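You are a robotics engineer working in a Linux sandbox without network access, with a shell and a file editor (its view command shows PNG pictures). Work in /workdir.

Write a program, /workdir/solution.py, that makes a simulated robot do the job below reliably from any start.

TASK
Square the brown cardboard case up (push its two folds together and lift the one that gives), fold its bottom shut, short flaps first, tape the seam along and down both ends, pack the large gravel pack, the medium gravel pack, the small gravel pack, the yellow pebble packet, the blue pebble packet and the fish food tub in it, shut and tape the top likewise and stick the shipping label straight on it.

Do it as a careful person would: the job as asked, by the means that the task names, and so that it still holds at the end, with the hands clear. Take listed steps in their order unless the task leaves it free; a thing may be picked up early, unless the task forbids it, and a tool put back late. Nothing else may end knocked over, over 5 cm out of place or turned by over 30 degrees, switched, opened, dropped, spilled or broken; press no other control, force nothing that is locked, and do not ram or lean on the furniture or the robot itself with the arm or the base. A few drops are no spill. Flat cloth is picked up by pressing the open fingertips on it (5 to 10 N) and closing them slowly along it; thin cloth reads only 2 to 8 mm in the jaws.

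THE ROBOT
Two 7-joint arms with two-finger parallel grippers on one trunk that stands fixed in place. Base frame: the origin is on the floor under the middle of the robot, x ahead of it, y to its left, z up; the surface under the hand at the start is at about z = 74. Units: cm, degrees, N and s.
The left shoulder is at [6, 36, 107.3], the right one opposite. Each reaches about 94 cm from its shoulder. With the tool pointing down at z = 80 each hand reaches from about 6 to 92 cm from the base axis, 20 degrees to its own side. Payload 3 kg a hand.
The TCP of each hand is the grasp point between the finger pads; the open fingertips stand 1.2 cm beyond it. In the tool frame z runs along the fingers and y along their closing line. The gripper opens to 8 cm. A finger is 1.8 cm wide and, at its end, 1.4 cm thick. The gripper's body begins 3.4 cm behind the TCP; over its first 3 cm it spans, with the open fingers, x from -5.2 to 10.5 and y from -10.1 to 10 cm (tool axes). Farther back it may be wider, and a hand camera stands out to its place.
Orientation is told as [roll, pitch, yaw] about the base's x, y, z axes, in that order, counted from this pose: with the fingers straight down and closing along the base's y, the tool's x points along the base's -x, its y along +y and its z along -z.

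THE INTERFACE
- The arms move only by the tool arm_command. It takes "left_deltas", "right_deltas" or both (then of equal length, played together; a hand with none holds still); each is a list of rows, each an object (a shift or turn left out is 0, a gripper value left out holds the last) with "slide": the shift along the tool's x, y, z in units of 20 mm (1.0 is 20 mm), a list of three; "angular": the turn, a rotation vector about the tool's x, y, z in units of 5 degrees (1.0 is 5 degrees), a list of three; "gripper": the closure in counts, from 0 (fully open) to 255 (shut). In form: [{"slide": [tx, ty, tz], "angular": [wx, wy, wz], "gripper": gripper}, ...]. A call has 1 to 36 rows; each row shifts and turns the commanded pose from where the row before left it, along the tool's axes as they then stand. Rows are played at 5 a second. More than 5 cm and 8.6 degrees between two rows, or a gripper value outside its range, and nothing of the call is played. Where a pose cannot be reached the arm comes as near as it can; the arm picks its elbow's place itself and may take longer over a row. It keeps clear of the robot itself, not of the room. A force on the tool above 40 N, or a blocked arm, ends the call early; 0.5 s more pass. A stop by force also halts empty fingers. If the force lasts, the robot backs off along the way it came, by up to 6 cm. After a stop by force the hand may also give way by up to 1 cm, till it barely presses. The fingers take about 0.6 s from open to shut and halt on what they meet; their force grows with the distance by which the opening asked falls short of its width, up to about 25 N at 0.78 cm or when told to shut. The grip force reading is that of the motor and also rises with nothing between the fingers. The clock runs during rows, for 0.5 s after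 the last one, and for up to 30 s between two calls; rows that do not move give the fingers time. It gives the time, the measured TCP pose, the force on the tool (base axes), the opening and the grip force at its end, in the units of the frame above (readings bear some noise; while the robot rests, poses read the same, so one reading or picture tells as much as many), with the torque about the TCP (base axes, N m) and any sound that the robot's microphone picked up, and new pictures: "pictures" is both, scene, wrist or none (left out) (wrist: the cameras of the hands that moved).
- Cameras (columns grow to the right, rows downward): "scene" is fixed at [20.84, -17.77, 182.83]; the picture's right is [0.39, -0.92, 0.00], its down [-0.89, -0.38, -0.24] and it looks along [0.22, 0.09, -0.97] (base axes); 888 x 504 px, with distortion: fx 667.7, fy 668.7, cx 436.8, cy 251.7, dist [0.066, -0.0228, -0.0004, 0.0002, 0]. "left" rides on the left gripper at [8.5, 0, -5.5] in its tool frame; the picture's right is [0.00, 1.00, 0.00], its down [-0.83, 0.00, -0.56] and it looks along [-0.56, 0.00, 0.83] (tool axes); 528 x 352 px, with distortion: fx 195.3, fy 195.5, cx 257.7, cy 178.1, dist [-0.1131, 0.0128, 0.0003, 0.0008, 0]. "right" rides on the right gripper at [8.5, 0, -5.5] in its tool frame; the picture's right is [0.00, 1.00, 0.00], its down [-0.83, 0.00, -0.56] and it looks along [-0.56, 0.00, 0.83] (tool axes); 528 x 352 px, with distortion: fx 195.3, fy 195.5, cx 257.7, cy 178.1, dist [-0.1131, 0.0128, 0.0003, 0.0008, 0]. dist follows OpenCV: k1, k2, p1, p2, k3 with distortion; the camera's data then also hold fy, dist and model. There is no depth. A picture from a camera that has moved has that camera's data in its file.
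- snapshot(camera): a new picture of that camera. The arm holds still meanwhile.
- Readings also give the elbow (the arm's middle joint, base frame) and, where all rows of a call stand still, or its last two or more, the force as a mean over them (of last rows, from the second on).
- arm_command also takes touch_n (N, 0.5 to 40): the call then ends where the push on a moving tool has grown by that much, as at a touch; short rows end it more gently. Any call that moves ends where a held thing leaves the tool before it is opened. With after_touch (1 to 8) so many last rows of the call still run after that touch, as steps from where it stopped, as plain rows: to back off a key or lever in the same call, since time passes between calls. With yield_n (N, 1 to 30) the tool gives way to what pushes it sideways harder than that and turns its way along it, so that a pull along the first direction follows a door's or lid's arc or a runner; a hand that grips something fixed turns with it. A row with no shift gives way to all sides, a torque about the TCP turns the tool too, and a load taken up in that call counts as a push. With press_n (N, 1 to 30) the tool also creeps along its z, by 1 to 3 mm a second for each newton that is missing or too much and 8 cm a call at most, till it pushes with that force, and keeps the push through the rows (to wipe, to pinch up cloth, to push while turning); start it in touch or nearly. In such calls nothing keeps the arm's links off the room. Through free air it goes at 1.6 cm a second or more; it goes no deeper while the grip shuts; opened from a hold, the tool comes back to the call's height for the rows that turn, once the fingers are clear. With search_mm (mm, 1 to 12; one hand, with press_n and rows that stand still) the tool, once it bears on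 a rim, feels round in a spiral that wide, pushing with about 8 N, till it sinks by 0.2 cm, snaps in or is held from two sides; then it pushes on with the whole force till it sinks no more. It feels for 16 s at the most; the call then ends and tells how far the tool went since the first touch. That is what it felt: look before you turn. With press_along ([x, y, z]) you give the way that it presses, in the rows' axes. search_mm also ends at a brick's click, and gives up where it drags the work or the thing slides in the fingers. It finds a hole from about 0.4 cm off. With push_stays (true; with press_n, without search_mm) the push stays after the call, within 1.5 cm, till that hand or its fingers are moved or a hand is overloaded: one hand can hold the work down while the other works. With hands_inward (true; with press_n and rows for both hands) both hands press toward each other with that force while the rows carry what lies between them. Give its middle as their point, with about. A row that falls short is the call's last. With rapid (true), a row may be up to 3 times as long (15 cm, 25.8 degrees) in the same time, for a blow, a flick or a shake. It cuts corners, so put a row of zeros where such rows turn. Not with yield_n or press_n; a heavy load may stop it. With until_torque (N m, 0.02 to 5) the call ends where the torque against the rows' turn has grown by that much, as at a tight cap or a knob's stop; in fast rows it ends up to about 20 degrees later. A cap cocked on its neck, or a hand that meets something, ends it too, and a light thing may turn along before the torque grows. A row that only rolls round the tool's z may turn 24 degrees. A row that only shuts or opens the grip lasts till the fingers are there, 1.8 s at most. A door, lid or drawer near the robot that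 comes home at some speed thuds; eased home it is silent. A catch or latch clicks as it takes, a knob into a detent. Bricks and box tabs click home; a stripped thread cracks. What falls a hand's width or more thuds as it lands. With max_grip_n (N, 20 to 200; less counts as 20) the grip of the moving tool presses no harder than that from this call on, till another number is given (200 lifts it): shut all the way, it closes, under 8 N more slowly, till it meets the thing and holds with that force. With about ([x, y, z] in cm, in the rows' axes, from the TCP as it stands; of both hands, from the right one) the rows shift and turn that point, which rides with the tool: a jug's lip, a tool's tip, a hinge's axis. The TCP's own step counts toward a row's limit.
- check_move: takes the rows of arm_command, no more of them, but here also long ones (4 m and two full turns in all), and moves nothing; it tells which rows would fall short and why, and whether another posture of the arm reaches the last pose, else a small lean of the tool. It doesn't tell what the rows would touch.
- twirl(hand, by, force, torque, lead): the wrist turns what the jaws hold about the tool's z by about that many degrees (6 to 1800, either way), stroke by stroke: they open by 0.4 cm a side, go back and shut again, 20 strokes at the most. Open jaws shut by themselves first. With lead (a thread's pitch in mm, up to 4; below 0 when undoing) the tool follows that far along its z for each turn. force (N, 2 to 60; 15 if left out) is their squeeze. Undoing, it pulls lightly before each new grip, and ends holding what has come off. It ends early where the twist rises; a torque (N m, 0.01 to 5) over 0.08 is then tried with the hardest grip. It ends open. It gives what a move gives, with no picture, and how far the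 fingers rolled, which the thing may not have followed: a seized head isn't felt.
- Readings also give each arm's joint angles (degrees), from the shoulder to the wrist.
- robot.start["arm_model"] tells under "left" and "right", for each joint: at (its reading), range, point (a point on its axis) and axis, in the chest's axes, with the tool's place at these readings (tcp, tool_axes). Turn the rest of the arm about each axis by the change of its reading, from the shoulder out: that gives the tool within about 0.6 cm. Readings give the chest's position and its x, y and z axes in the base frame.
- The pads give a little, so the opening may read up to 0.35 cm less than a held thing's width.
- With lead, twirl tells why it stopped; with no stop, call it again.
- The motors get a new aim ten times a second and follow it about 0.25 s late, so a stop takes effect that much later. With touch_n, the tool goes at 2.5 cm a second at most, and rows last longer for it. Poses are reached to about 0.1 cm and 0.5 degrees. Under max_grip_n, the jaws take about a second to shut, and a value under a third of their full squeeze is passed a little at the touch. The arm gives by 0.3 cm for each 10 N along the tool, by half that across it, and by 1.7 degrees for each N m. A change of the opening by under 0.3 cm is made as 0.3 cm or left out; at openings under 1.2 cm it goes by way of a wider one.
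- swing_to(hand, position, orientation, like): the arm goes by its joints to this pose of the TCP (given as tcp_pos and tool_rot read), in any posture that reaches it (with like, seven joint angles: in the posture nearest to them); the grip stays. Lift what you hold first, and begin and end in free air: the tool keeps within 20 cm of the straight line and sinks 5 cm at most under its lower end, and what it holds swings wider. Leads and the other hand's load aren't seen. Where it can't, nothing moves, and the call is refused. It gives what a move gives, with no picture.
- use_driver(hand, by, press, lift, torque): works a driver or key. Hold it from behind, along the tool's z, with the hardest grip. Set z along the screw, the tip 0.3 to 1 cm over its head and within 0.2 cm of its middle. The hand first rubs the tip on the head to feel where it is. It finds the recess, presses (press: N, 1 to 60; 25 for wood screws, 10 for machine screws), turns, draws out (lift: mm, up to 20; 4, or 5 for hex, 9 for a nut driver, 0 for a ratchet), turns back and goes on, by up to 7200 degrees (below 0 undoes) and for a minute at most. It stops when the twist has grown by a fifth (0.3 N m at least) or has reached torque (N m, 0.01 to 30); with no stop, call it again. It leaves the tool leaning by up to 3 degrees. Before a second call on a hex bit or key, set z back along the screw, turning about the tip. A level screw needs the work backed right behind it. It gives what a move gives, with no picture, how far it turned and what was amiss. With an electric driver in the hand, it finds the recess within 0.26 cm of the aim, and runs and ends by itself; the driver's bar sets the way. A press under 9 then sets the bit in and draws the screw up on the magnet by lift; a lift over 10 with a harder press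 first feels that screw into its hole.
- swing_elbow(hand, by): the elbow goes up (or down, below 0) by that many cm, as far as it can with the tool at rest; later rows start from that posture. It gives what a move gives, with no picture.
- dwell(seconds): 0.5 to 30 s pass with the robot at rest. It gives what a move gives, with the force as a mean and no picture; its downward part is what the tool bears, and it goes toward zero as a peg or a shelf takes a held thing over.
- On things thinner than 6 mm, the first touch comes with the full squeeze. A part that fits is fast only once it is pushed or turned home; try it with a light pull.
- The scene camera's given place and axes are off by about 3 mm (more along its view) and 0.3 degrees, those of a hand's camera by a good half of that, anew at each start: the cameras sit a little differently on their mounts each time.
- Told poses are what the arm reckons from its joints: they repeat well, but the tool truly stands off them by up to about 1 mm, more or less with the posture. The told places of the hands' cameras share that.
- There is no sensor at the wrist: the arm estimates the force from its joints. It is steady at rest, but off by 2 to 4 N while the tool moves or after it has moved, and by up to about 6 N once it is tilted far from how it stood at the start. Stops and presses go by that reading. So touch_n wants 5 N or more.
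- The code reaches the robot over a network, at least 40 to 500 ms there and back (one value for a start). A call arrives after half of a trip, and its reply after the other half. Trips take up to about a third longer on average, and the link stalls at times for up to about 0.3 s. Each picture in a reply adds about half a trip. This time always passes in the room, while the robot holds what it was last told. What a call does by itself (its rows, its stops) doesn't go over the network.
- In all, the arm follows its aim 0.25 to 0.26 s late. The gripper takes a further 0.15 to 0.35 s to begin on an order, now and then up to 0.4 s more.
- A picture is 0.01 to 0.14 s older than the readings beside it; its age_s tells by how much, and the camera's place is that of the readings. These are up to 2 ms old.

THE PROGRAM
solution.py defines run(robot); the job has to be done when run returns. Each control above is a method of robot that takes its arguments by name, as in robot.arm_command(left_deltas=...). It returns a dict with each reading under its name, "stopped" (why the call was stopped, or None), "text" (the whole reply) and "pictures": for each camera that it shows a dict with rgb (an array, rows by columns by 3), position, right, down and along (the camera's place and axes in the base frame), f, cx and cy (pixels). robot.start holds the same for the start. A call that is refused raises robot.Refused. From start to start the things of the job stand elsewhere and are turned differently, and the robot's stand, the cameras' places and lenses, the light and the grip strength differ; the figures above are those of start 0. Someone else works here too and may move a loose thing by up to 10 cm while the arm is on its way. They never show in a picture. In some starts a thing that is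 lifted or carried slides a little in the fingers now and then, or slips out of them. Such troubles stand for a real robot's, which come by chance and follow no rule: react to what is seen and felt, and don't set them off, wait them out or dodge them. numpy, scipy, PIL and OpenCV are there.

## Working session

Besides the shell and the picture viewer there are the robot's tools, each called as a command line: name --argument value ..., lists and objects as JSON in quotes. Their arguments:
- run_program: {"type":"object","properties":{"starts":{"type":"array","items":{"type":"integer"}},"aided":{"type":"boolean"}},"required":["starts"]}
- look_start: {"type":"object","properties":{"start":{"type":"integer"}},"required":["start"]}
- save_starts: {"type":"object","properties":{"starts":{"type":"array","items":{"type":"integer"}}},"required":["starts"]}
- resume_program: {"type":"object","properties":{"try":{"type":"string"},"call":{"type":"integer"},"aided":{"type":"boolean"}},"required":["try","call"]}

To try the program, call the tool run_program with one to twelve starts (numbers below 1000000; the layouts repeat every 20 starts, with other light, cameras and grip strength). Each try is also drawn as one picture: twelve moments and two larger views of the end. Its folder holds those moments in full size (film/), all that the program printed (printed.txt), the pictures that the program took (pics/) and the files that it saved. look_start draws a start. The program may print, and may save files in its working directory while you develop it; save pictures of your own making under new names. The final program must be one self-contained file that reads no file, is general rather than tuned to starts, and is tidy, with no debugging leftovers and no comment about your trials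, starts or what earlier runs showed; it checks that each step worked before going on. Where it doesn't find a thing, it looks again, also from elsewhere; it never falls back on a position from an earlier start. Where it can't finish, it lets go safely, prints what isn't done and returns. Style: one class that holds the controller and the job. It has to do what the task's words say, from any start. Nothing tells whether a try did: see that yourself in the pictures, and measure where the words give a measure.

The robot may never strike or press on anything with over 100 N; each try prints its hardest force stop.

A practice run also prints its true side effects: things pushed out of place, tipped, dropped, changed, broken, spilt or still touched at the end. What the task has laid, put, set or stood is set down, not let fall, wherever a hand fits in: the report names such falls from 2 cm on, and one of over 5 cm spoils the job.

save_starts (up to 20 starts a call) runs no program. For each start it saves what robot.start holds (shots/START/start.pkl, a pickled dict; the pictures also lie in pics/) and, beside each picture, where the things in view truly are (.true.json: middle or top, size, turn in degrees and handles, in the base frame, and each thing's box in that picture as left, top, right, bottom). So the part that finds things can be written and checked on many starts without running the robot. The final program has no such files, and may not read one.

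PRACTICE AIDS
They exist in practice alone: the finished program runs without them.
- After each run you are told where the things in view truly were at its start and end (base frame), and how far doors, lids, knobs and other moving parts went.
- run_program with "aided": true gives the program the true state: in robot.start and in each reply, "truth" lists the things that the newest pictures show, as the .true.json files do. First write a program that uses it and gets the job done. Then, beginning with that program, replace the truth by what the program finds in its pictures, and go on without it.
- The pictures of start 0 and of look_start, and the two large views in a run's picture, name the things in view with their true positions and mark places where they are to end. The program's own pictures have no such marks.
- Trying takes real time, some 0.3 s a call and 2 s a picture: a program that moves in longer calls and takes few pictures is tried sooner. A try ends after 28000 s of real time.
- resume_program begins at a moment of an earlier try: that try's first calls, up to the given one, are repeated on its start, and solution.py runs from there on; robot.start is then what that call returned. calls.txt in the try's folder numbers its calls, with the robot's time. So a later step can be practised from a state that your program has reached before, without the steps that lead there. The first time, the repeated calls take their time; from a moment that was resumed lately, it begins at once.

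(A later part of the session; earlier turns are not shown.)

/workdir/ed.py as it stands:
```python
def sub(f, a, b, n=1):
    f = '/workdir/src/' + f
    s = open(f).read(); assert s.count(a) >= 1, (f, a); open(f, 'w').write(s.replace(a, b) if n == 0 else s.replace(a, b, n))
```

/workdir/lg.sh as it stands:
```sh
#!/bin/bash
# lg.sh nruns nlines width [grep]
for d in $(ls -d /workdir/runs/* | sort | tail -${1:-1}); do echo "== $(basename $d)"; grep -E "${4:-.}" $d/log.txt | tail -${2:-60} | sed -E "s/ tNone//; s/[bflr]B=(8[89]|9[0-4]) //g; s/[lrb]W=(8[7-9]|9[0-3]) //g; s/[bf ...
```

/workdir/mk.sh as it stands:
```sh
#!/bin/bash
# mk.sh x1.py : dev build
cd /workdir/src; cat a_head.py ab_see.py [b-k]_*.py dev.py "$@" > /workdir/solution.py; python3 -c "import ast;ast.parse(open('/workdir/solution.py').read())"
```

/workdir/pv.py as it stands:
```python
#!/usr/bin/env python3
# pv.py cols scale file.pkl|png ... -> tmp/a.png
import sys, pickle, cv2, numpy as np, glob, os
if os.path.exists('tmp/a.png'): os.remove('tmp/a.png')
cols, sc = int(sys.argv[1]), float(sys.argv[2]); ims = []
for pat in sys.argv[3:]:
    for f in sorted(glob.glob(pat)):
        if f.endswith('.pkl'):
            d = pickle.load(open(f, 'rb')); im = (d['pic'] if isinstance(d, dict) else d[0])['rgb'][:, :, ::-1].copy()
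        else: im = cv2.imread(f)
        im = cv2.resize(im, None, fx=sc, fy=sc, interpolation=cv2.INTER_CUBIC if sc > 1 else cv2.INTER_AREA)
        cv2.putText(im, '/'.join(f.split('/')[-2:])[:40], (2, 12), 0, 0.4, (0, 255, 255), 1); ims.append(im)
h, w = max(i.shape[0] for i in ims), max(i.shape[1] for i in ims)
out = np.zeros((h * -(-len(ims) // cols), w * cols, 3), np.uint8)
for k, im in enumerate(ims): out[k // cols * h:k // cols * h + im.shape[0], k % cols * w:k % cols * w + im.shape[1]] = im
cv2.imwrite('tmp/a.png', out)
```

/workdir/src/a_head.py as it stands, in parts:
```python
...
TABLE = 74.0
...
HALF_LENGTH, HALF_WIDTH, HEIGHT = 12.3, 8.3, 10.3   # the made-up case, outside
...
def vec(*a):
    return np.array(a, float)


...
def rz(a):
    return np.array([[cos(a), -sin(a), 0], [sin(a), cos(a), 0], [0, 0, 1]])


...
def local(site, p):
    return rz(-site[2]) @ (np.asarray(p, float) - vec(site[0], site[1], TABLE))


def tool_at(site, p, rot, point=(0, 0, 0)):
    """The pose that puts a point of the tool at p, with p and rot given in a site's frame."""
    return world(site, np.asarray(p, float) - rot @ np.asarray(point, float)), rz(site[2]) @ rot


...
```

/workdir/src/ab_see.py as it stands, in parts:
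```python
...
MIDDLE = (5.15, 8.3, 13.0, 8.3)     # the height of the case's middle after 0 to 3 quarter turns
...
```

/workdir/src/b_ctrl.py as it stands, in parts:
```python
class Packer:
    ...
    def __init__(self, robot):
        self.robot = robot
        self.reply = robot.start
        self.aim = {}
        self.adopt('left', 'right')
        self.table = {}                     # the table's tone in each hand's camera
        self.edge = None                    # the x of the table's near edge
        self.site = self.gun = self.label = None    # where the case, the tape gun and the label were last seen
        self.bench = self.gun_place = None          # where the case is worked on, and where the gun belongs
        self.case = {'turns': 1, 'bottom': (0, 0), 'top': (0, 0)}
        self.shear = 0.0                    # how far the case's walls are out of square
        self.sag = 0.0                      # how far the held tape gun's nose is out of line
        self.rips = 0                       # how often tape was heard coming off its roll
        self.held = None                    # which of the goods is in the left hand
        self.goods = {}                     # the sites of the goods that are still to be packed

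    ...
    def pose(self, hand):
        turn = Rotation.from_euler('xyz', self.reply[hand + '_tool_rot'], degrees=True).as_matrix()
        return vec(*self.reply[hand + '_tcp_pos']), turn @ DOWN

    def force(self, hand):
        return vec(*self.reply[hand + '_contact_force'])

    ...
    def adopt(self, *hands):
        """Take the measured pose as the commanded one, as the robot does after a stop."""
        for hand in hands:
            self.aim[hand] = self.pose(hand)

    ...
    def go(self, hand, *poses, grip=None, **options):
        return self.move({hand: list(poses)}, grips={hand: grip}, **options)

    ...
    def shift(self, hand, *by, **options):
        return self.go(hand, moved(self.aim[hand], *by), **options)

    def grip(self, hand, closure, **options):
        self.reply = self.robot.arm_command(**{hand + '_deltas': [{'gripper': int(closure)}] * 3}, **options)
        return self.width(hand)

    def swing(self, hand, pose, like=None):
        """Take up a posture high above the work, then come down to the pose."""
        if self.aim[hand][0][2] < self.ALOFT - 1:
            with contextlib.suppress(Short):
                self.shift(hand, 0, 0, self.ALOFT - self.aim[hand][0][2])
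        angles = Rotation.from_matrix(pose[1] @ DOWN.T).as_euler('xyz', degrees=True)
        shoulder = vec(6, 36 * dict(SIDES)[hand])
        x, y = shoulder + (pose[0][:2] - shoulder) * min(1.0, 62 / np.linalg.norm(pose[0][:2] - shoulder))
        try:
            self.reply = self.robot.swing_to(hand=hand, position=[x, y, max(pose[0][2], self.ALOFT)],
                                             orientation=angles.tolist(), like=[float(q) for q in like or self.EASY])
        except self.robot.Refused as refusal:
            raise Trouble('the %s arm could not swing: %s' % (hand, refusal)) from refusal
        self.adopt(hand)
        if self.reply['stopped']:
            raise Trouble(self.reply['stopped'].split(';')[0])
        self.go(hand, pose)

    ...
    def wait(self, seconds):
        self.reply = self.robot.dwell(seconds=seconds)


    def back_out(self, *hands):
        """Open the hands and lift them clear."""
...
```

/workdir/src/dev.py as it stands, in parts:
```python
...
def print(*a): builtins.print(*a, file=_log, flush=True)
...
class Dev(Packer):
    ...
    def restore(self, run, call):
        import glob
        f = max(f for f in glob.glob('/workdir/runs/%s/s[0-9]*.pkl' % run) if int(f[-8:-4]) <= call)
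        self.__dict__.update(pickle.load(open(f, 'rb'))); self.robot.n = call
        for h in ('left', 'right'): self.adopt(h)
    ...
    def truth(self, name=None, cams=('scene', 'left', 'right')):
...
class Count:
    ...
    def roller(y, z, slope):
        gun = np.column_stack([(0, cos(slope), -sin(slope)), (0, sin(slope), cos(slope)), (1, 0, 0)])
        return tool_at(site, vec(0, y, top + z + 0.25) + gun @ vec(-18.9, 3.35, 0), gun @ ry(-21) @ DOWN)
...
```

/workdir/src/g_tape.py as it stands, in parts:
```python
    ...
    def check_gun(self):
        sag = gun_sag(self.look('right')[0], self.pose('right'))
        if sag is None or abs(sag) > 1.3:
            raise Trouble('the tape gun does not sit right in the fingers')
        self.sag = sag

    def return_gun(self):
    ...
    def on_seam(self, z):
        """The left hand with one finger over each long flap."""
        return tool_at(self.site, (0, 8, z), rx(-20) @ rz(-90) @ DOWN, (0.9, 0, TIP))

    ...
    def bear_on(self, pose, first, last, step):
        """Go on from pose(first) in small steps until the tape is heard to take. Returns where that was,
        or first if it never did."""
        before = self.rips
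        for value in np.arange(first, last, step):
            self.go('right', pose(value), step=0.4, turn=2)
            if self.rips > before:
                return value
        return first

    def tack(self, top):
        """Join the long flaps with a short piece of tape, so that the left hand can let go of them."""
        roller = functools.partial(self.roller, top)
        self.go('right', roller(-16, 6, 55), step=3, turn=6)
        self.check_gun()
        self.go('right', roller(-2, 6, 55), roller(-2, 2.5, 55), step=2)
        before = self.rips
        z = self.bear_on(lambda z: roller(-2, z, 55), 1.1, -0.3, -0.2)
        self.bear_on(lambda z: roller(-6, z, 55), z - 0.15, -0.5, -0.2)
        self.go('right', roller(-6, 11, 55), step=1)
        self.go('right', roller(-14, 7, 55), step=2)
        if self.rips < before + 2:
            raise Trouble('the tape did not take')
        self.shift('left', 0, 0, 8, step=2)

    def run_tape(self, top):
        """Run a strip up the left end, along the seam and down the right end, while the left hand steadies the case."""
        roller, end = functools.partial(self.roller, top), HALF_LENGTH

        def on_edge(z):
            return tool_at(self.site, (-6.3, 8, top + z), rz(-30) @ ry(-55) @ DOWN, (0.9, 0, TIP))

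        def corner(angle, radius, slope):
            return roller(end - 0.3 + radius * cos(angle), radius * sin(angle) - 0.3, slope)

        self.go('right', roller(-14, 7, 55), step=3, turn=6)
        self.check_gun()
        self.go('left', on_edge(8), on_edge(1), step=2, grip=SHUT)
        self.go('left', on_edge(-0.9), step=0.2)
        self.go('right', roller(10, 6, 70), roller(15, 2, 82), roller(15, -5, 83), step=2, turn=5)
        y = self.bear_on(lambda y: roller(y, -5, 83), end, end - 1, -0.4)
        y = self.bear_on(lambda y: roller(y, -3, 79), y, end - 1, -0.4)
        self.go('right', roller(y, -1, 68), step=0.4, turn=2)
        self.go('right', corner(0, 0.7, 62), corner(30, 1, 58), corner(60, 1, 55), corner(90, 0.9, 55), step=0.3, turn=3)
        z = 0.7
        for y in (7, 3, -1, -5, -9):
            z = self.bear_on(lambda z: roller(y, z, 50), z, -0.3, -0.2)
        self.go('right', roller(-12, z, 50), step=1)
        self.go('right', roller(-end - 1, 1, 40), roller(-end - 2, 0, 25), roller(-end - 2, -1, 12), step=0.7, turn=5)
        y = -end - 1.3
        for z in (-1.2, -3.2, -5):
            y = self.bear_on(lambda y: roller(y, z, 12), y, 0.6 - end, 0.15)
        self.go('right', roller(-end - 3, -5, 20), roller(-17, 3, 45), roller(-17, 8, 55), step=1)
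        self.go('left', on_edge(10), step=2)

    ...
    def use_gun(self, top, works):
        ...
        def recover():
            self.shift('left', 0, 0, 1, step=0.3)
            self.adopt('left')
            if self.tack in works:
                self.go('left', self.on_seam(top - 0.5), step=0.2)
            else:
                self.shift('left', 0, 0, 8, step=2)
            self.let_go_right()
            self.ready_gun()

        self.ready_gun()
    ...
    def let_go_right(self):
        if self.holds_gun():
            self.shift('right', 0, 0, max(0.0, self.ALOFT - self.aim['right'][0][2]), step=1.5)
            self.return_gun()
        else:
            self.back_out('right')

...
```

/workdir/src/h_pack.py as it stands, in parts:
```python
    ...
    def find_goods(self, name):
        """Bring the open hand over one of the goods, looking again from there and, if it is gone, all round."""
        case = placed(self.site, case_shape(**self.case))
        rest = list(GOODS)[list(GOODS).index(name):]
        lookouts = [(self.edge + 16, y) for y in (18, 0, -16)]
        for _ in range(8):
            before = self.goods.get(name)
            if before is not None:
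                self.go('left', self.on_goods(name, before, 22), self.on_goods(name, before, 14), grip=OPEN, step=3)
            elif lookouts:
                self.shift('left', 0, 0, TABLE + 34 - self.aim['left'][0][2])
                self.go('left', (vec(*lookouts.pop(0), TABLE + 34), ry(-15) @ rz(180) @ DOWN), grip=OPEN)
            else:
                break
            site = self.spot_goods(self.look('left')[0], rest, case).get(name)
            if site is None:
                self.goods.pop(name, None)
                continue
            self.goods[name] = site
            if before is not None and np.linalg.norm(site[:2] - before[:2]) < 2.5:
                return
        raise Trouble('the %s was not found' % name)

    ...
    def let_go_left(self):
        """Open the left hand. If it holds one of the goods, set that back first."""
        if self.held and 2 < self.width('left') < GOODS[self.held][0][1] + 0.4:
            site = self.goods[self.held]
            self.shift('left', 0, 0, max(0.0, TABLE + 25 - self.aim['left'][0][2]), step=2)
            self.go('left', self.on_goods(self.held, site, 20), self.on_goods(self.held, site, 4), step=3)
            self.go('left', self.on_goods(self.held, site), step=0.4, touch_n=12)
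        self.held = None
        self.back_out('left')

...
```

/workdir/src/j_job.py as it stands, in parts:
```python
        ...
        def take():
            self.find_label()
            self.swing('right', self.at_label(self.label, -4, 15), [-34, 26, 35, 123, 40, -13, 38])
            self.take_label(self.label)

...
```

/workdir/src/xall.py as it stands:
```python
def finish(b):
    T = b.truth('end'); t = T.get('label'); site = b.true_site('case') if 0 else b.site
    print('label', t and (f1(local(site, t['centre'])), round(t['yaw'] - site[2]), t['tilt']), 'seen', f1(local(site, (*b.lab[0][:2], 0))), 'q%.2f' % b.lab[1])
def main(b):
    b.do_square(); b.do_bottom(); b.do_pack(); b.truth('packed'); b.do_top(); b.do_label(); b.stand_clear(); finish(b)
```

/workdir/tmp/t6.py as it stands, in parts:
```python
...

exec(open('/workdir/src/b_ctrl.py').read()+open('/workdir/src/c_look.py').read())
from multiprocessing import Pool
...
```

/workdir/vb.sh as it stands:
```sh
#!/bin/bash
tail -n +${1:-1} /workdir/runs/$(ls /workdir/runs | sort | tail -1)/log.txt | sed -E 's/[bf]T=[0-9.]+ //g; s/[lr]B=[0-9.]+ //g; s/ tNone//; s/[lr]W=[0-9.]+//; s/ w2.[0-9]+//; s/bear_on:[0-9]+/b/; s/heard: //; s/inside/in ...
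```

View /workdir/tmp/a.png

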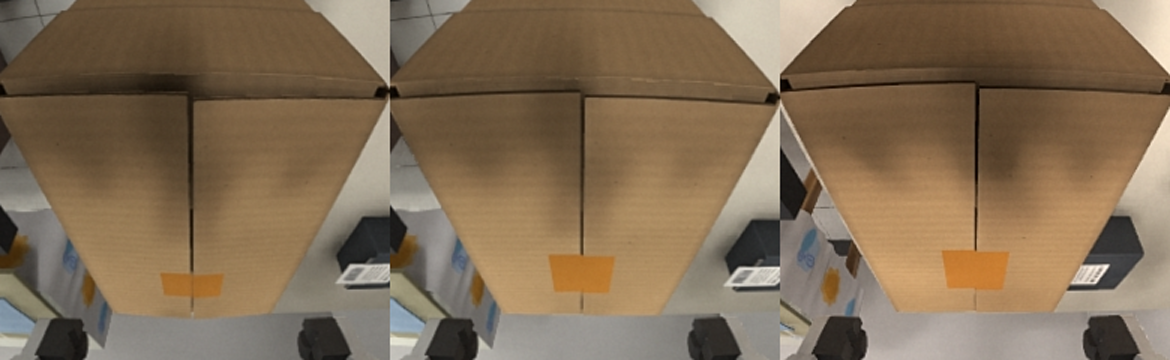

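```bash
cd /workdir && cat > src/x17.py <<'E'
def main(b):
    b.restore('086_start9', 154); b.fmt = '%s=%.1f'; b.sag = 0.0; b.show = ('inside',)
    b.truth(None, ('scene',)); b.verbose = True
    top = MIDDLE[2] + 5.15; roller, end = functools.partial(b.roller, top), HALF_LENGTH
    p, R = b.pose('right'); z = 0.7 + local(b.site, p)[2] - local(b.site, roller(-9, 0.7, 50)[0])[2]; print(local(b.site, p), local(b.site, roller(-9, 0.7, 50)[0]), z)
    b.go('right', roller(-12, z, 50), step=1)
    b.go('right', roller(-end - 1, 1, 40), roller(-end - 2, 0, 25), roller(-end - 2, -1, 12), step=0.7, turn=5)
    y = -end - 1.3
    for z in (-1.2, -3.2, -5):
        y = b.bear_on(lambda y: roller(y, z, 12), y, 0.6 - end, 0.15); print('y', y)
    b.go('right', roller(-end - 3, -5, 20), roller(-17, 3, 45), roller(-17, 8, 55), step=1)
    b.truth('end')
E
./mk.sh x17.py
```

```text
(no output)
```

resume_program --try "086_start9" --call 154 --aided true

```text
start 9: the program ran to its end; ended at 365 s after 22 calls; force stops 0; side effects: order box front bottom is still touched; tape gun is still touched; picture: runs/092_start9/film.png
truly, at the start (base frame, cm): brown cardboard case middle [62.6, -9.2, 74.1], turned -89.0 degrees; large gravel pack middle [52.7, 12.0, 76.3], turned -92.0 degrees; brown cardboard case inside top [58.1, -9.3, 82.3], turned -89.0 degrees; medium gravel pack middle [61.0, 12.0, 76.0], turned -89.0 degrees; small gravel pack middle [69.3, 12.0, 75.8], turned -86.0 degrees; yellow pebble packet middle [52.7, 22.7, 75.7], turned -88.0 degrees; blue pebble packet middle [61.0, 22.7, 75.7], turned -93.0 degrees; fish food tub middle [69.3, 22.7, 76.3], turned -90.0 degrees; shipping label middle [81.5, -45.0, 81.5], turned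 -90.0 degrees; brown cardboard case back wall middle [62.8, -25.2, 75.0], turned to 178.0 degrees (shut 90.0, open 0.0); brown cardboard case back bottom flap middle [53.7, -25.3, 75.0], turned to 0.0 degrees (shut 90.0, open 0.0); order tray middle [61.0, 16.5, 74.6], turned -90.0 degrees; brown cardboard case back top flap middle [71.8, -25.1, 75.0], turned to 0.0 degrees (shut 90.0, open 0.0); brown cardboard case front bottom flap middle [53.6, -9.3, 74.1], turned to 0.0 degrees (shut 90.0, open 0.0); brown cardboard case left bottom flap middle [53.9, -5.3, 74.8], turned to 0.0 degrees (shut 90.0, open 0.0); brown cardboard case left wall middle [62.6, -5.2, 74.8], turned to 2.0 degrees (shut 90.0, open 0.0)
truly, at the end (base frame, cm): brown cardboard case middle [44.2, -20.8, 86.9], turned -85.0 degrees; large gravel pack middle [52.7, 12.0, 76.3], turned -92.0 degrees; brown cardboard case inside top [52.2, -20.1, 91.4], turned -85.0 degrees; medium gravel pack middle [61.0, 12.0, 76.0], turned -89.0 degrees; small gravel pack middle [69.3, 12.0, 75.8], turned -86.0 degrees; yellow pebble packet middle [52.7, 22.7, 75.7], turned -88.0 degrees; blue pebble packet middle [61.0, 22.7, 75.7], turned -93.0 degrees; fish food tub middle [69.3, 22.7, 76.3], turned -90.0 degrees; shipping label middle [81.5, -45.0, 81.5], turned -90.0 degrees; brown cardboard case left bottom flap middle [51.4, -12.4, 91.5], turned to 91.3 degrees (shut 90.0, open 0.0); blue tape gun middle [52.0, -41.9, 114.7], turned 85.0 degrees; brown cardboard case front bottom flap middle [48.2, -20.5, 91.9], turned to 90.3 degrees (shut 90.0, open 0.0); brown cardboard case left wall middle [51.3, -8.3, 87.0], turned to 87.6 degrees (shut 90.0, open 0.0); brown cardboard case back bottom flap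 middle [56.4, -20.4, 92.2], turned to 87.1 degrees (shut 90.0, open 0.0); brown cardboard case left top flap middle [51.4, -8.3, 78.3], turned to -0.0 degrees (shut 90.0, open 0.0); brown cardboard case right bottom flap middle [53.1, -28.5, 91.4], turned to 93.5 degrees (shut 90.0, open 0.0)
truly, parts that move: brown cardboard case back wall turns from 90 (shut) to 0 (open) degrees: 178 at the start, 90.9 to 178 on the way, 90.9 at the end; brown cardboard case back bottom flap turns from 90 (shut) to 0 (open) degrees: 0 at the start, 0 to 90.4 on the way, 87.1 at the end; brown cardboard case back top flap turns from 90 (shut) to 0 (open) degrees: 0 at the start, 0 to 0 on the way, 0 at the end; brown cardboard case front bottom flap turns from 90 (shut) to 0 (open) degrees: 0 at the start, 0 to 90.4 on the way, 90.3 at the end; brown cardboard case left bottom flap turns from 90 (shut) to 0 (open) degrees: 0 at the start, 0 to 93.4 on the way, 91.3 at the end; brown cardboard case left wall turns from 90 (shut) to 0 (open) degrees: 2 at the start, 2 to 89.1 on the way, 87.6 at the end; brown cardboard case right bottom flap turns from 90 (shut) to 0 (open) degrees: 93.6 at the start, 93.5 to 93.6 on the way, 93.5 at the end; brown cardboard case left top flap turns from 90 (shut) to 0 (open) degrees: -0 at the start, -0 to -0 on the way, -0 at the end
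```

```bash
cd /workdir && ./vb.sh 1
```

```text
 truth None t=337 bB=87.1 fB=90.3 gun(3.2 1.8 0.1)t87 in(52.6 -20.9 91.5) y-91
[ -0.6 -17.58 34.52] [ -0.7 -17.55 34.51] 0.7140926415917761
main:1483 R(51.9 -41.7 108.7) F(1 -3 11) bB=87.1 fB=90.3 gun(3.1 1.9 0.0)t88 in(52.5 -20.9 91.5) y-91 rip
main:1484 R(51.7 -52.1 98.4) F(-1 -5 -1) bB=87.1 fB=90.3 gun(3.2 1.7 0.1)t90 in(52.4 -20.9 91.5) y-91 
b R(51.7 -51.4 98.2) F(-1 -4 -2) bB=87.1 fB=90.3 gun(3.2 1.7 0.1)t90 in(52.4 -20.9 91.5) y-91 
b R(51.6 -51.2 98.2) F(0 -4 -1) bB=87.1 fB=90.3 gun(3.2 1.7 0.2)t90 in(52.4 -20.9 91.5) y-91 
b R(51.6 -51.1 98.1) F(0 -5 -1) bB=87.1 fB=90.3 gun(3.2 1.7 0.1)t90 in(52.4 -20.9 91.5) y-91 
b R(51.6 -51.0 98.2) F(1 -4 -2) bB=87.1 fB=90.3 gun(3.1 1.8 0.1)t90 in(52.4 -20.9 91.5) y-91 
b R(51.6 -50.8 98.1) F(0 -5 0) bB=87.1 fB=90.3 gun(3.2 1.7 0.1)t90 in(52.4 -20.9 91.5) y-91 
b R(51.6 -50.7 98.1) F(0 -5 0) bB=87.1 fB=90.3 gun(3.2 1.7 0.1)t90 in(52.4 -20.9 91.5) y-91 rip
y -12.85
b R(51.6 -50.7 96.2) F(0 -4 0) bB=87.1 fB=90.3 gun(3.2 1.7 0.1)t90 in(52.4 -20.9 91.5) y-91 
b R(51.7 -50.7 96.1) F(0 -7 0) bB=87.1 fB=90.3 gun(3.2 1.7 0.1)t90 in(52.4 -20.9 91.5) y-91 
b R(51.6 -50.6 96.1) F(0 -9 -1) bB=87.1 fB=90.3 gun(3.2 1.8 0.1)t90 in(52.4 -20.9 91.5) y-91 rip
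y -12.549999999999999
b R(51.6 -50.6 94.3) F(-2 -8 -1) bB=87.1 fB=90.3 gun(3.2 1.7 0.0)t90 in(52.4 -20.9 91.5) y-91 
b R(51.6 -50.5 94.3) F(0 -10 -1) bB=87.1 fB=90.3 gun(3.2 1.7 0.1)t90 in(52.5 -20.8 91.5) y-90 
b R(51.7 -50.4 94.3) F(-1 -11 -1) bB=87.1 fB=90.3 gun(3.2 1.7 0.1)t90 in(52.6 -20.7 91.5) y-89 
b R(51.7 -50.2 94.3) F(0 -10 -2) bB=87.1 fB=90.3 gun(3.2 1.8 0.1)t90 in(52.7 -20.5 91.5) y-88 
b R(51.7 -50.1 94.3) F(0 -12 -1) bB=87.1 fB=90.3 gun(3.2 1.7 0.1)t90 in(52.6 -20.3 91.5) y-87 
b R(51.6 -49.9 94.3) F(0 -10 -3) bB=87.1 fB=90.3 gun(3.2 1.7 0.1)t90 in(52.3 -20.1 91.4) y-85 
y -12.549999999999999
main:1488 R(51.9 -45.1 116.4) F(-1 -2 -1) bB=87.1 fB=90.3 gun(3.1 1.8 0.1)t88 in(52.3 -20.1 91.4) y-85 snap
 truth end t=364 bB=87.1 fB=90.3 gun(3.1 1.8 0.1)t88 in(52.2 -20.1 91.4) y-85
confirm 
```

```bash
cd /workdir && python3 - <<'E'
from ed import sub
sub('g_tape.py', '''        """Go on from pose(first) in small steps until the tape is heard to take. Returns where that was,
        or first if it never did."""
        before = self.rips
        for value in np.arange(first, last, step):
            self.go('right', pose(value), step=0.4, turn=2)
            if self.rips > before:
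                return value
        return first
''', '''        """Go on from pose(first) in small steps until the tape is heard to take or the roller bears hard.
        Returns where that was, or first if neither happened."""
        before = self.rips
        for value in np.arange(first, last, step):
            self.go('right', pose(value), step=0.4, turn=2)
            if self.rips > before or np.linalg.norm(self.force('right') - self.unloaded) > 11:
                return value
        return first
''')
sub('g_tape.py', '''        self.sag = sag
''', '''        self.sag, self.unloaded = sag, self.force('right')
''')
sub('b_ctrl.py', '''        self.rips = 0 ''', '''        self.unloaded = vec(0, 0, 0)        # the force reading with the tape gun in free air
        self.rips = 0 ''')
sub('g_tape.py', '''        self.bear_on(lambda z: roller(-6, z, 55), z - 0.15, -0.5, -0.2)
        self.go('right', roller(-6, 11, 55), step=1)
        self.go('right', roller(-14, 7, 55), step=2)
        if self.rips < before + 2:''', '''        for y in (-6, -10):
            z = self.bear_on(lambda z: roller(y, z, 55), z - 0.1, -0.5, -0.2)
        self.go('right', roller(-10, 11, 55), step=1)
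        self.go('right', roller(-14, 7, 55), step=2)
        if self.rips < before + 3:''')
sub('g_tape.py', '''        def on_edge(z):
            return tool_at(self.site, (-6.3, 8, top + z), rz(-30)''', '''        def steady(x, z):
            return tool_at(self.site, (x, 8, top + z), rz(-30)''')
sub('g_tape.py', '''on_edge(8), on_edge(1), step=2''', '''steady(-6.3, 8), steady(-6.3, 1), step=2''')
sub('g_tape.py', '''on_edge(-0.9), step=0.2''', '''steady(-6.3, -0.9), step=0.2''')
sub('g_tape.py', '''        self.go('right', roller(-12, z, 50), step=1)
''', '''        self.go('right', roller(-12, z, 50), step=1)
        # The left hand moves into the line of the push that is to come.
        self.go('left', steady(-6.3, 1.2), steady(-0.5, 1.2), step=0.7)
        self.go('left', steady(-0.5, -0.8), step=0.2)
''')
sub('g_tape.py', '''        y = -end - 1.3
        for z in (-1.2, -3.2, -5):
            y = self.bear_on(lambda y: roller(y, z, 12), y, 0.6 - end, 0.15)
        self.go('right', roller(-end - 3, -5, 20)''', '''        y = -end - 1.4
        for z in (-1.3, -3.4, -5.5):
            y = self.bear_on(lambda y: roller(y, z, 12), y, 0.3 - end, 0.15)
        self.go('right', roller(-end - 3, -5, 20)''')
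sub('g_tape.py', '''on_edge(10), step=2''', '''steady(-0.5, 10), step=2''')
sub('g_tape.py', '''            self.shift('left', 0, 0, 1, step=0.3)
            self.adopt('left')
            if self.tack in works:
                self.go('left', self.on_seam(top - 0.5), step=0.2)
            else:
                self.shift('left', 0, 0, 8, step=2)
''', '''            if self.tack in works:
                self.shift('left', 0, 0, 1, step=0.3)
                self.adopt('left')
                self.go('left', self.on_seam(top - 0.5), step=0.2)
            else:
                self.rise('left', TABLE + top + 10)
''')
sub('g_tape.py', '''            self.shift('right', 0, 0, max(0.0, self.ALOFT - self.aim['right'][0][2]), step=1.5)
''', '''            self.rise('right', self.ALOFT)
''')
sub('b_ctrl.py', '''        if self.aim[hand][0][2] < self.ALOFT - 1:
            with contextlib.suppress(Short):
                self.shift(hand, 0, 0, self.ALOFT - self.aim[hand][0][2])
        angles''', '''        self.rise(hand, self.ALOFT, 4)
        angles''')
sub('b_ctrl.py', '''    def grip(self, hand''', '''    def rise(self, hand, z, step=2.0):
        """Lift a hand straight up to a height, or as far toward it as the arm reaches."""
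        if self.aim[hand][0][2] < z - 1:
            with contextlib.suppress(Short):
                self.shift(hand, 0, 0, z - self.aim[hand][0][2], step=step)

    def grip(self, hand''')
sub('h_pack.py', '''            self.shift('left', 0, 0, max(0.0, TABLE + 25 - self.aim['left'][0][2]), step=2)
''', '''            self.rise('left', TABLE + 25)
''')
sub('h_pack.py', '''                self.shift('left', 0, 0, TABLE + 34 - self.aim['left'][0][2])
''', '''                self.rise('left', TABLE + 34)
''')
sub('b_ctrl.py', '''seconds=seconds)


''', '''seconds=seconds)

''')
E
./mk.sh xall.py
```

```text
(no output)
```

run_program --starts '[9,15]' --aided true

```text
start 9: the program ran to its end; ended at 1037 s after 501 calls; force stops 0; side effects: none; picture: runs/093_start9/film.png
truly, at the start (base frame, cm): brown cardboard case middle [62.6, -9.2, 74.1], turned -89.0 degrees; large gravel pack middle [52.7, 12.0, 76.3], turned -92.0 degrees; brown cardboard case inside top [58.1, -9.3, 82.3], turned -89.0 degrees; medium gravel pack middle [61.0, 12.0, 76.0], turned -89.0 degrees; small gravel pack middle [69.3, 12.0, 75.8], turned -86.0 degrees; yellow pebble packet middle [52.7, 22.7, 75.7], turned -88.0 degrees; blue pebble packet middle [61.0, 22.7, 75.7], turned -93.0 degrees; fish food tub middle [69.3, 22.7, 76.3], turned -90.0 degrees; shipping label middle [81.5, -45.0, 81.5], turned -90.0 degrees; brown cardboard case back wall middle [62.8, -25.2, 75.0], turned to 178.0 degrees (shut 90.0, open 0.0); brown cardboard case back bottom flap middle [53.7, -25.3, 75.0], turned to 0.0 degrees (shut 90.0, open 0.0); order tray middle [61.0, 16.5, 74.6], turned -90.0 degrees; brown cardboard case back top flap middle [71.8, -25.1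, 75.0], turned to 0.0 degrees (shut 90.0, open 0.0); brown cardboard case front bottom flap middle [53.6, -9.3, 74.1], turned to 0.0 degrees (shut 90.0, open 0.0); brown cardboard case left bottom flap middle [53.9, -5.3, 74.8], turned to 0.0 degrees (shut 90.0, open 0.0); brown cardboard case left wall middle [62.6, -5.2, 74.8], turned to 2.0 degrees (shut 90.0, open 0.0)
truly, at the end (base frame, cm): brown cardboard case middle [60.4, -21.1, 79.1], turned -89.0 degrees; shipping label middle [44.8, -18.1, 84.3], turned 94.0 degrees; brown cardboard case right top flap middle [52.4, -29.5, 83.8], turned to 89.9 degrees (shut 90.0, open 0.0); brown cardboard case left top flap middle [52.2, -13.3, 83.8], turned to 89.9 degrees (shut 90.0, open 0.0); brown cardboard case right wall middle [52.5, -33.5, 79.1], turned to 88.7 degrees (shut 90.0, open 0.0); brown cardboard case left wall middle [52.0, -9.2, 79.1], turned to 88.7 degrees (shut 90.0, open 0.0); brown cardboard case back top flap middle [48.2, -21.6, 84.1], turned to 90.2 degrees (shut 90.0, open 0.0); brown cardboard case front top flap middle [56.4, -21.1, 84.1], turned to 90.2 degrees (shut 90.0, open 0.0); blue tape gun middle [64.1, -57.3, 76.9], turned 9.0 degrees; order tray middle [61.5, 16.5, 74.6], turned -90.0 degrees; brown cardboard case back wall middle [44.1, -21.7, 79.1], turned to 91.3 degrees (shut 90.0, open 0.0)
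truly, parts that move: brown cardboard case back wall turns from 90 (shut) to 0 (open) degrees: 178 at the start, 46.4 to 178 on the way, 91.3 at the end; brown cardboard case back bottom flap turns from 90 (shut) to 0 (open) degrees: 0 at the start, 0 to 90.3 on the way, 90 at the end; brown cardboard case back top flap turns from 90 (shut) to 0 (open) degrees: 0 at the start, -103 to 90.3 on the way, 90.2 at the end; brown cardboard case front bottom flap turns from 90 (shut) to 0 (open) degrees: 0 at the start, 0 to 90.4 on the way, 90 at the end; brown cardboard case left bottom flap turns from 90 (shut) to 0 (open) degrees: 0 at the start, 0 to 151 on the way, 89.7 at the end; brown cardboard case left wall turns from 90 (shut) to 0 (open) degrees: 2 at the start, 2 to 133.6 on the way, 88.7 at the end; brown cardboard case front top flap turns from 90 (shut) to 0 (open) degrees: 0 at the start, -97.8 to 90.5 on the way, 90.2 at the end; brown cardboard case left top flap turns from 90 (shut) to 0 (open) degrees: 0 at the start, -99 to 102.3 on the way, 89.9 at the end

start 15: the program ran to its end; ended at 1031 s after 498 calls; force stops 0; side effects: none; picture: runs/093_start15/film.png
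truly, at the start (base frame, cm): brown cardboard case middle [38.9, -24.4, 74.1], turned -92.0 degrees; large gravel pack middle [32.7, 2.0, 76.3], turned -92.0 degrees; brown cardboard case inside top [34.5, -24.3, 82.3], turned -92.0 degrees; medium gravel pack middle [41.0, 2.0, 76.0], turned -89.0 degrees; small gravel pack middle [49.3, 2.0, 75.8], turned -86.0 degrees; yellow pebble packet middle [32.7, 12.7, 75.7], turned -88.0 degrees; blue pebble packet middle [41.0, 12.7, 75.7], turned -93.0 degrees; fish food tub middle [49.3, 12.7, 76.3], turned -90.0 degrees; shipping label middle [61.5, -55.0, 81.5], turned -90.0 degrees; brown cardboard case back wall middle [38.4, -40.4, 75.0], turned to 178.0 degrees (shut 90.0, open 0.0); brown cardboard case left wall middle [39.1, -20.4, 74.8], turned to 2.0 degrees (shut 90.0, open 0.0); brown cardboard case front top flap middle [48.0, -24.7, 74.1], turned to 0.0 degrees (shut 90.0, open 0.0); brown cardboard case back top flap middle [47.4, -40.7, 75.0], turned to 0.0 degrees (shut 90.0, open 0.0); brown cardboard case left top flap middle [47.7, -20.7, 74.8], turned to 0.0 degrees (shut 90.0, open 0.0); teal t-shirt middle [71.1, 22.9, 77.4], its own corners (two of the hem, then the upper outer ends) [[72.3, 19.7, 75.2], [73.0, 22.3, 74.5], [79.8, 28.8, 74.5], [61.2, 20.2, 74.6]], the middle of its top edge [69.5, 27.3, 74.6], 21% lying open; brown cardboard case front bottom flap middle [29.9, -24.1, 74.1], turned to 0.0 degrees (shut 90.0, open 0.0)
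truly, at the end (base frame, cm): brown cardboard case middle [53.5, -31.2, 79.1], turned -88.0 degrees; shipping label middle [40.9, -31.5, 84.4], turned 3.0 degrees; brown cardboard case right top flap middle [45.5, -39.7, 83.8], turned to 89.8 degrees (shut 90.0, open 0.0); brown cardboard case back top flap middle [41.2, -31.9, 84.1], turned to 90.1 degrees (shut 90.0, open 0.0); brown cardboard case right wall middle [45.8, -43.8, 79.1], turned to 88.8 degrees (shut 90.0, open 0.0); brown cardboard case front top flap middle [49.4, -31.3, 84.2], turned to 89.4 degrees (shut 90.0, open 0.0); brown cardboard case back wall middle [37.2, -32.0, 79.1], turned to 91.2 degrees (shut 90.0, open 0.0); brown cardboard case left top flap middle [45.1, -23.5, 83.8], turned to 89.8 degrees (shut 90.0, open 0.0); order tray middle [41.0, 6.5, 74.6], turned -90.0 degrees
truly, parts that move: brown cardboard case back wall turns from 90 (shut) to 0 (open) degrees: 178 at the start, 46.1 to 178 on the way, 91.2 at the end; brown cardboard case left wall turns from 90 (shut) to 0 (open) degrees: 2 at the start, 2 to 133.9 on the way, 88.8 at the end; brown cardboard case front top flap turns from 90 (shut) to 0 (open) degrees: 0 at the start, -99.1 to 89.4 on the way, 89.4 at the end; brown cardboard case back top flap turns from 90 (shut) to 0 (open) degrees: 0 at the start, -98.6 to 90.2 on the way, 90.1 at the end; brown cardboard case left top flap turns from 90 (shut) to 0 (open) degrees: 0 at the start, -97 to 100.7 on the way, 89.8 at the end; brown cardboard case front bottom flap turns from 90 (shut) to 0 (open) degrees: 0 at the start, 0 to 90.4 on the way, 90 at the end; brown cardboard case back bottom flap turns from 90 (shut) to 0 (open) degrees: 0 at the start, 0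 to 90.3 on the way, 90 at the end; brown cardboard case left bottom flap turns from 90 (shut) to 0 (open) degrees: 0 at the start, 0 to 147 on the way, 89.7 at the end
```

```bash
cd /workdir && ./lg.sh 2 40 170
```

```text
== 093_start15
survey edge 23.8 (23.8) flat (-0.1 -0.1 0.0) gun (nan nan nan) label (-0.3 -0.2 -1.9) (-0.1 0.1 0.3) (-0.2 0.1 1.1) (-0.2 0.1 1.5) (-0.1 0.2 -2.5) (-0.2 0.1 2.3) (0.1 -0.
c14 flat case(39.3 -12.4 -2.1)  err(-0.1 0.1 -0.1) q0.67 
c51 case(43.3 -34.0 0.1 -1.8)  err(-0.1 -0.0 0.1) q0.81 lW=91
c70 case(46.1 -31.3 -0.2 0.8)  err(0.0 -0.1 0.2) q0.82 lW=89
c98 case(46.0 -31.3 -0.4 0.5)  err(-0.1 -0.0 0.6) q0.78 bB=53 fB=51 rB=92
c106 tape gun(44.3 -71.9 9.9) (0, 0, 2.9) err(nan nan nan) q0.58 
c167 case(45.9 -31.3 -0.7 1.3)  err(-0.1 -0.1 0.2) q0.80 rB=92
Tape: 0.0 cm of the seam are bare, and it runs 6.8 and 6.8 cm down the ends.
c186 case(45.9 -31.3 0.5 1.0)  err(-0.0 -0.1 0.2) q0.81 rB=91
c205 case(45.9 -31.5 0.3 2.1)  err(-0.1 -0.1 -0.2) q0.78 lW=89
c232 case(45.9 -31.7 0.9 0.8)  err(-0.1 -0.2 -0.1) q0.66 bT=-57 fT=-58 lT=-56 rT=-57
c252 large err(0.1 0.1 0.5) in(-1.1 -7.6 2.6) t0
c266 medium err(0.0 0.1 0.3) in(-0.5 7.7 2.3) t0
c280 small err(0.1 0.1 0.1) in(0.5 0.2 1.7) t0
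c294 yellow err(0.1 0.1 -6.6) in(-0.9 -7.3 5.8) t1
Trying again, as the blue pebble packet is not in the fingers.
c318 blue err(0.1 0.0 -1.0) in(-0.8 6.5 5.2) t3
c332 tub err(0.1 0.1 -40.9) in(0.5 -0.1 5.0) t1
rise:496 L(46.4 -31.7 113.0) F(-1 2 0) w5.71 R(30.0 -62.0 116.0) F(-1 0 0) bT=-57 fT=-58 lT=-56 rT=-57 c333 TROUBLE the left hand fell short of its aim
    q (51 59 46 26 -53 96 -111) (-15 -42 -25 140 -17 80 -30) []
c340 case(45.4 -31.6 2.4 1.0)  err(-0.0 -0.1 0.0) q0.66 bT=-57 fT=-58 lT=-56 rT=-57
  truth packed t=720 bT=-57 fT=-58 lT=-56 rT=-57
c379 tape gun(44.3 -72.0 9.3) (0, 0, 2.9) err(nan nan nan) q0.59 
c440 case(45.2 -31.6 2.0 1.6)  err(-0.1 -0.1 0.2) q0.85 bT=90 fT=89 lT=90 rT=90
Tape: 0.0 cm of the seam are bare, and it runs 7.0 and 7.0 cm down the ends.
c447 label(61.0 -55.2 -0.9)  err(-0.5 -0.2 -0.9) q0.50 
c487 case(45.2 -31.7 2.1 1.9)  err(-0.1 -0.1 0.0) q0.84 bT=90 fT=89 lT=90 rT=90
Label: it lies 1 degrees off the line of the seam.
  truth end t=1030 bT=90 fT=89 lT=90 rT=90 rW=89
label ('(-4.3 0.3 10.4)', 1, 2) seen (-4.5 0.3 -74.0) q0.80
confirm  flat 0.4/0.73 tape 0.4/0.37 larg 0.0/0.47 medi 0.1/0.52 smal 0.1/0.57 yell 0.3/0.32 blue 0.1/0.55 blue 0.1/0.53 tub 0.1/0.65 tape 0.5/0.37 labe 0.5/0.68
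== 093_start9
survey edge 43.5 (43.8) flat (0.2 0.0 -0.3) gun (nan nan nan) label (-0.4 -0.6 3.1) (-0.1 -0.1 0.4) (-0.1 -0.1 -1.1) (-0.2 -0.1 -0.4) (-0.1 0.0 -2.1) (-0.0 -0.0 -0.8) (0.
c14 flat case(62.7 2.6 0.3)  err(0.3 -0.2 -0.7) q0.65 
c26 flat case(62.7 1.0 0.5)  err(0.2 -0.3 -0.5) q0.66 
c66 case(55.1 -26.0 -0.0 -0.3)  err(0.1 -0.3 -0.0) q0.82 lW=91
c85 case(52.9 -21.1 0.3 2.1)  err(0.1 -0.2 0.0) q0.85 lW=88
c113 case(53.0 -21.3 0.1 2.0)  err(0.1 -0.2 0.4) q0.78 bB=53 fB=53 rB=89
c121 tape gun(64.2 -57.2 9.4) (0, 0, 2.9) err(nan nan nan) q0.57 
c190 case(52.9 -20.4 -0.9 2.0)  err(0.0 -0.2 0.0) q0.82 rB=91
Tape: 0.0 cm of the seam are bare, and it runs 7.0 and 6.5 cm down the ends.
c209 case(52.9 -21.2 -0.5 1.5)  err(0.1 -0.1 -0.0) q0.81 rB=91
c228 case(53.0 -21.2 -0.3 0.9)  err(0.1 -0.2 0.2) q0.80 lW=89
c255 case(53.0 -21.2 0.1 1.0)  err(0.0 -0.1 -0.2) q0.64 bT=-60 fT=-57 lT=-58 rT=-57
c275 large err(-0.0 -0.2 0.4) in(-1.0 -7.7 2.6) t0
c289 medium err(-0.0 -0.1 -0.1) in(-0.3 7.3 2.3) t0
c303 small err(-0.0 -0.1 0.1) in(0.8 0.2 1.7) t0
c317 yellow err(-0.2 -0.1 2.7) in(-0.8 -6.6 5.8) t3
c331 blue err(-0.1 -0.2 1.5) in(-0.7 7.1 5.2) t1
c345 tub err(0.0 -0.0 -45.1) in(0.2 0.2 5.0) t1
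c353 case(52.5 -21.2 1.4 0.9)  err(0.0 -0.1 0.0) q0.64 bT=-60 fT=-57 lT=-58 rT=-56
  truth packed t=734 bT=-60 fT=-57 lT=-58 rT=-56
c392 tape gun(64.1 -57.5 8.6) (0, 0, 2.9) err(nan nan nan) q0.58 
c451 case(52.4 -21.4 0.7 1.5)  err(0.1 -0.1 -0.0) q0.84 bT=90 fT=90 lT=90 rT=90
Tape: 0.0 cm of the seam are bare, and it runs 7.0 and 7.0 cm down the ends.
c458 label(81.2 -45.3 -0.1)  err(-0.3 -0.3 -0.1) q0.58 
c498 case(52.4 -21.6 0.8 1.6)  err(0.1 -0.2 -0.3) q0.76 bT=90 fT=90 lT=90 rT=90
Label: it lies 0 degrees off the line of the seam.
confirm  flat 0.4/0.68 tape 0.5/0.36 larg 0.0/0.55 medi 0.2/0.68 smal 0.1/0.72 yell 0.2/0.35 blue 0.1/0.47 tub 0.0/0.57 tape 0.5/0.33 labe 0.5/0.67
ABORT the label is not seen straight on the top []
  truth abort t=1036 bT=90 fT=90 lT=90 rT=90
```

```bash
cd /workdir && ls runs/093_start9/*.pkl | grep -v "/s0" | tail -8; ./pv.py 3 0.8 runs/093_start9/abort_left.pkl runs/093_start9/abort_right.pkl 'runs/093_start9/v*take_label*' runs/093_start15/end_scene.pkl 'runs/093_start15/v4[0-9]_find_case*' 2>&1 | tail -1; ls runs/093_start15/v* | tail -4
```

```text
runs/093_start9/v45_check_gun_right.pkl
runs/093_start9/v46_return_gun_right.pkl
runs/093_start9/v47_find_case_left.pkl
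runs/093_start9/v48_find_case_right.pkl
runs/093_start9/v49_find_label_right.pkl
runs/093_start9/v50_take_label_right.pkl
runs/093_start9/v51_find_case_left.pkl
runs/093_start9/v52_find_case_right.pkl
runs/093_start15/v50_find_label_right.pkl
runs/093_start15/v51_take_label_right.pkl
runs/093_start15/v52_find_case_left.pkl
runs/093_start15/v53_find_case_right.pkl
```

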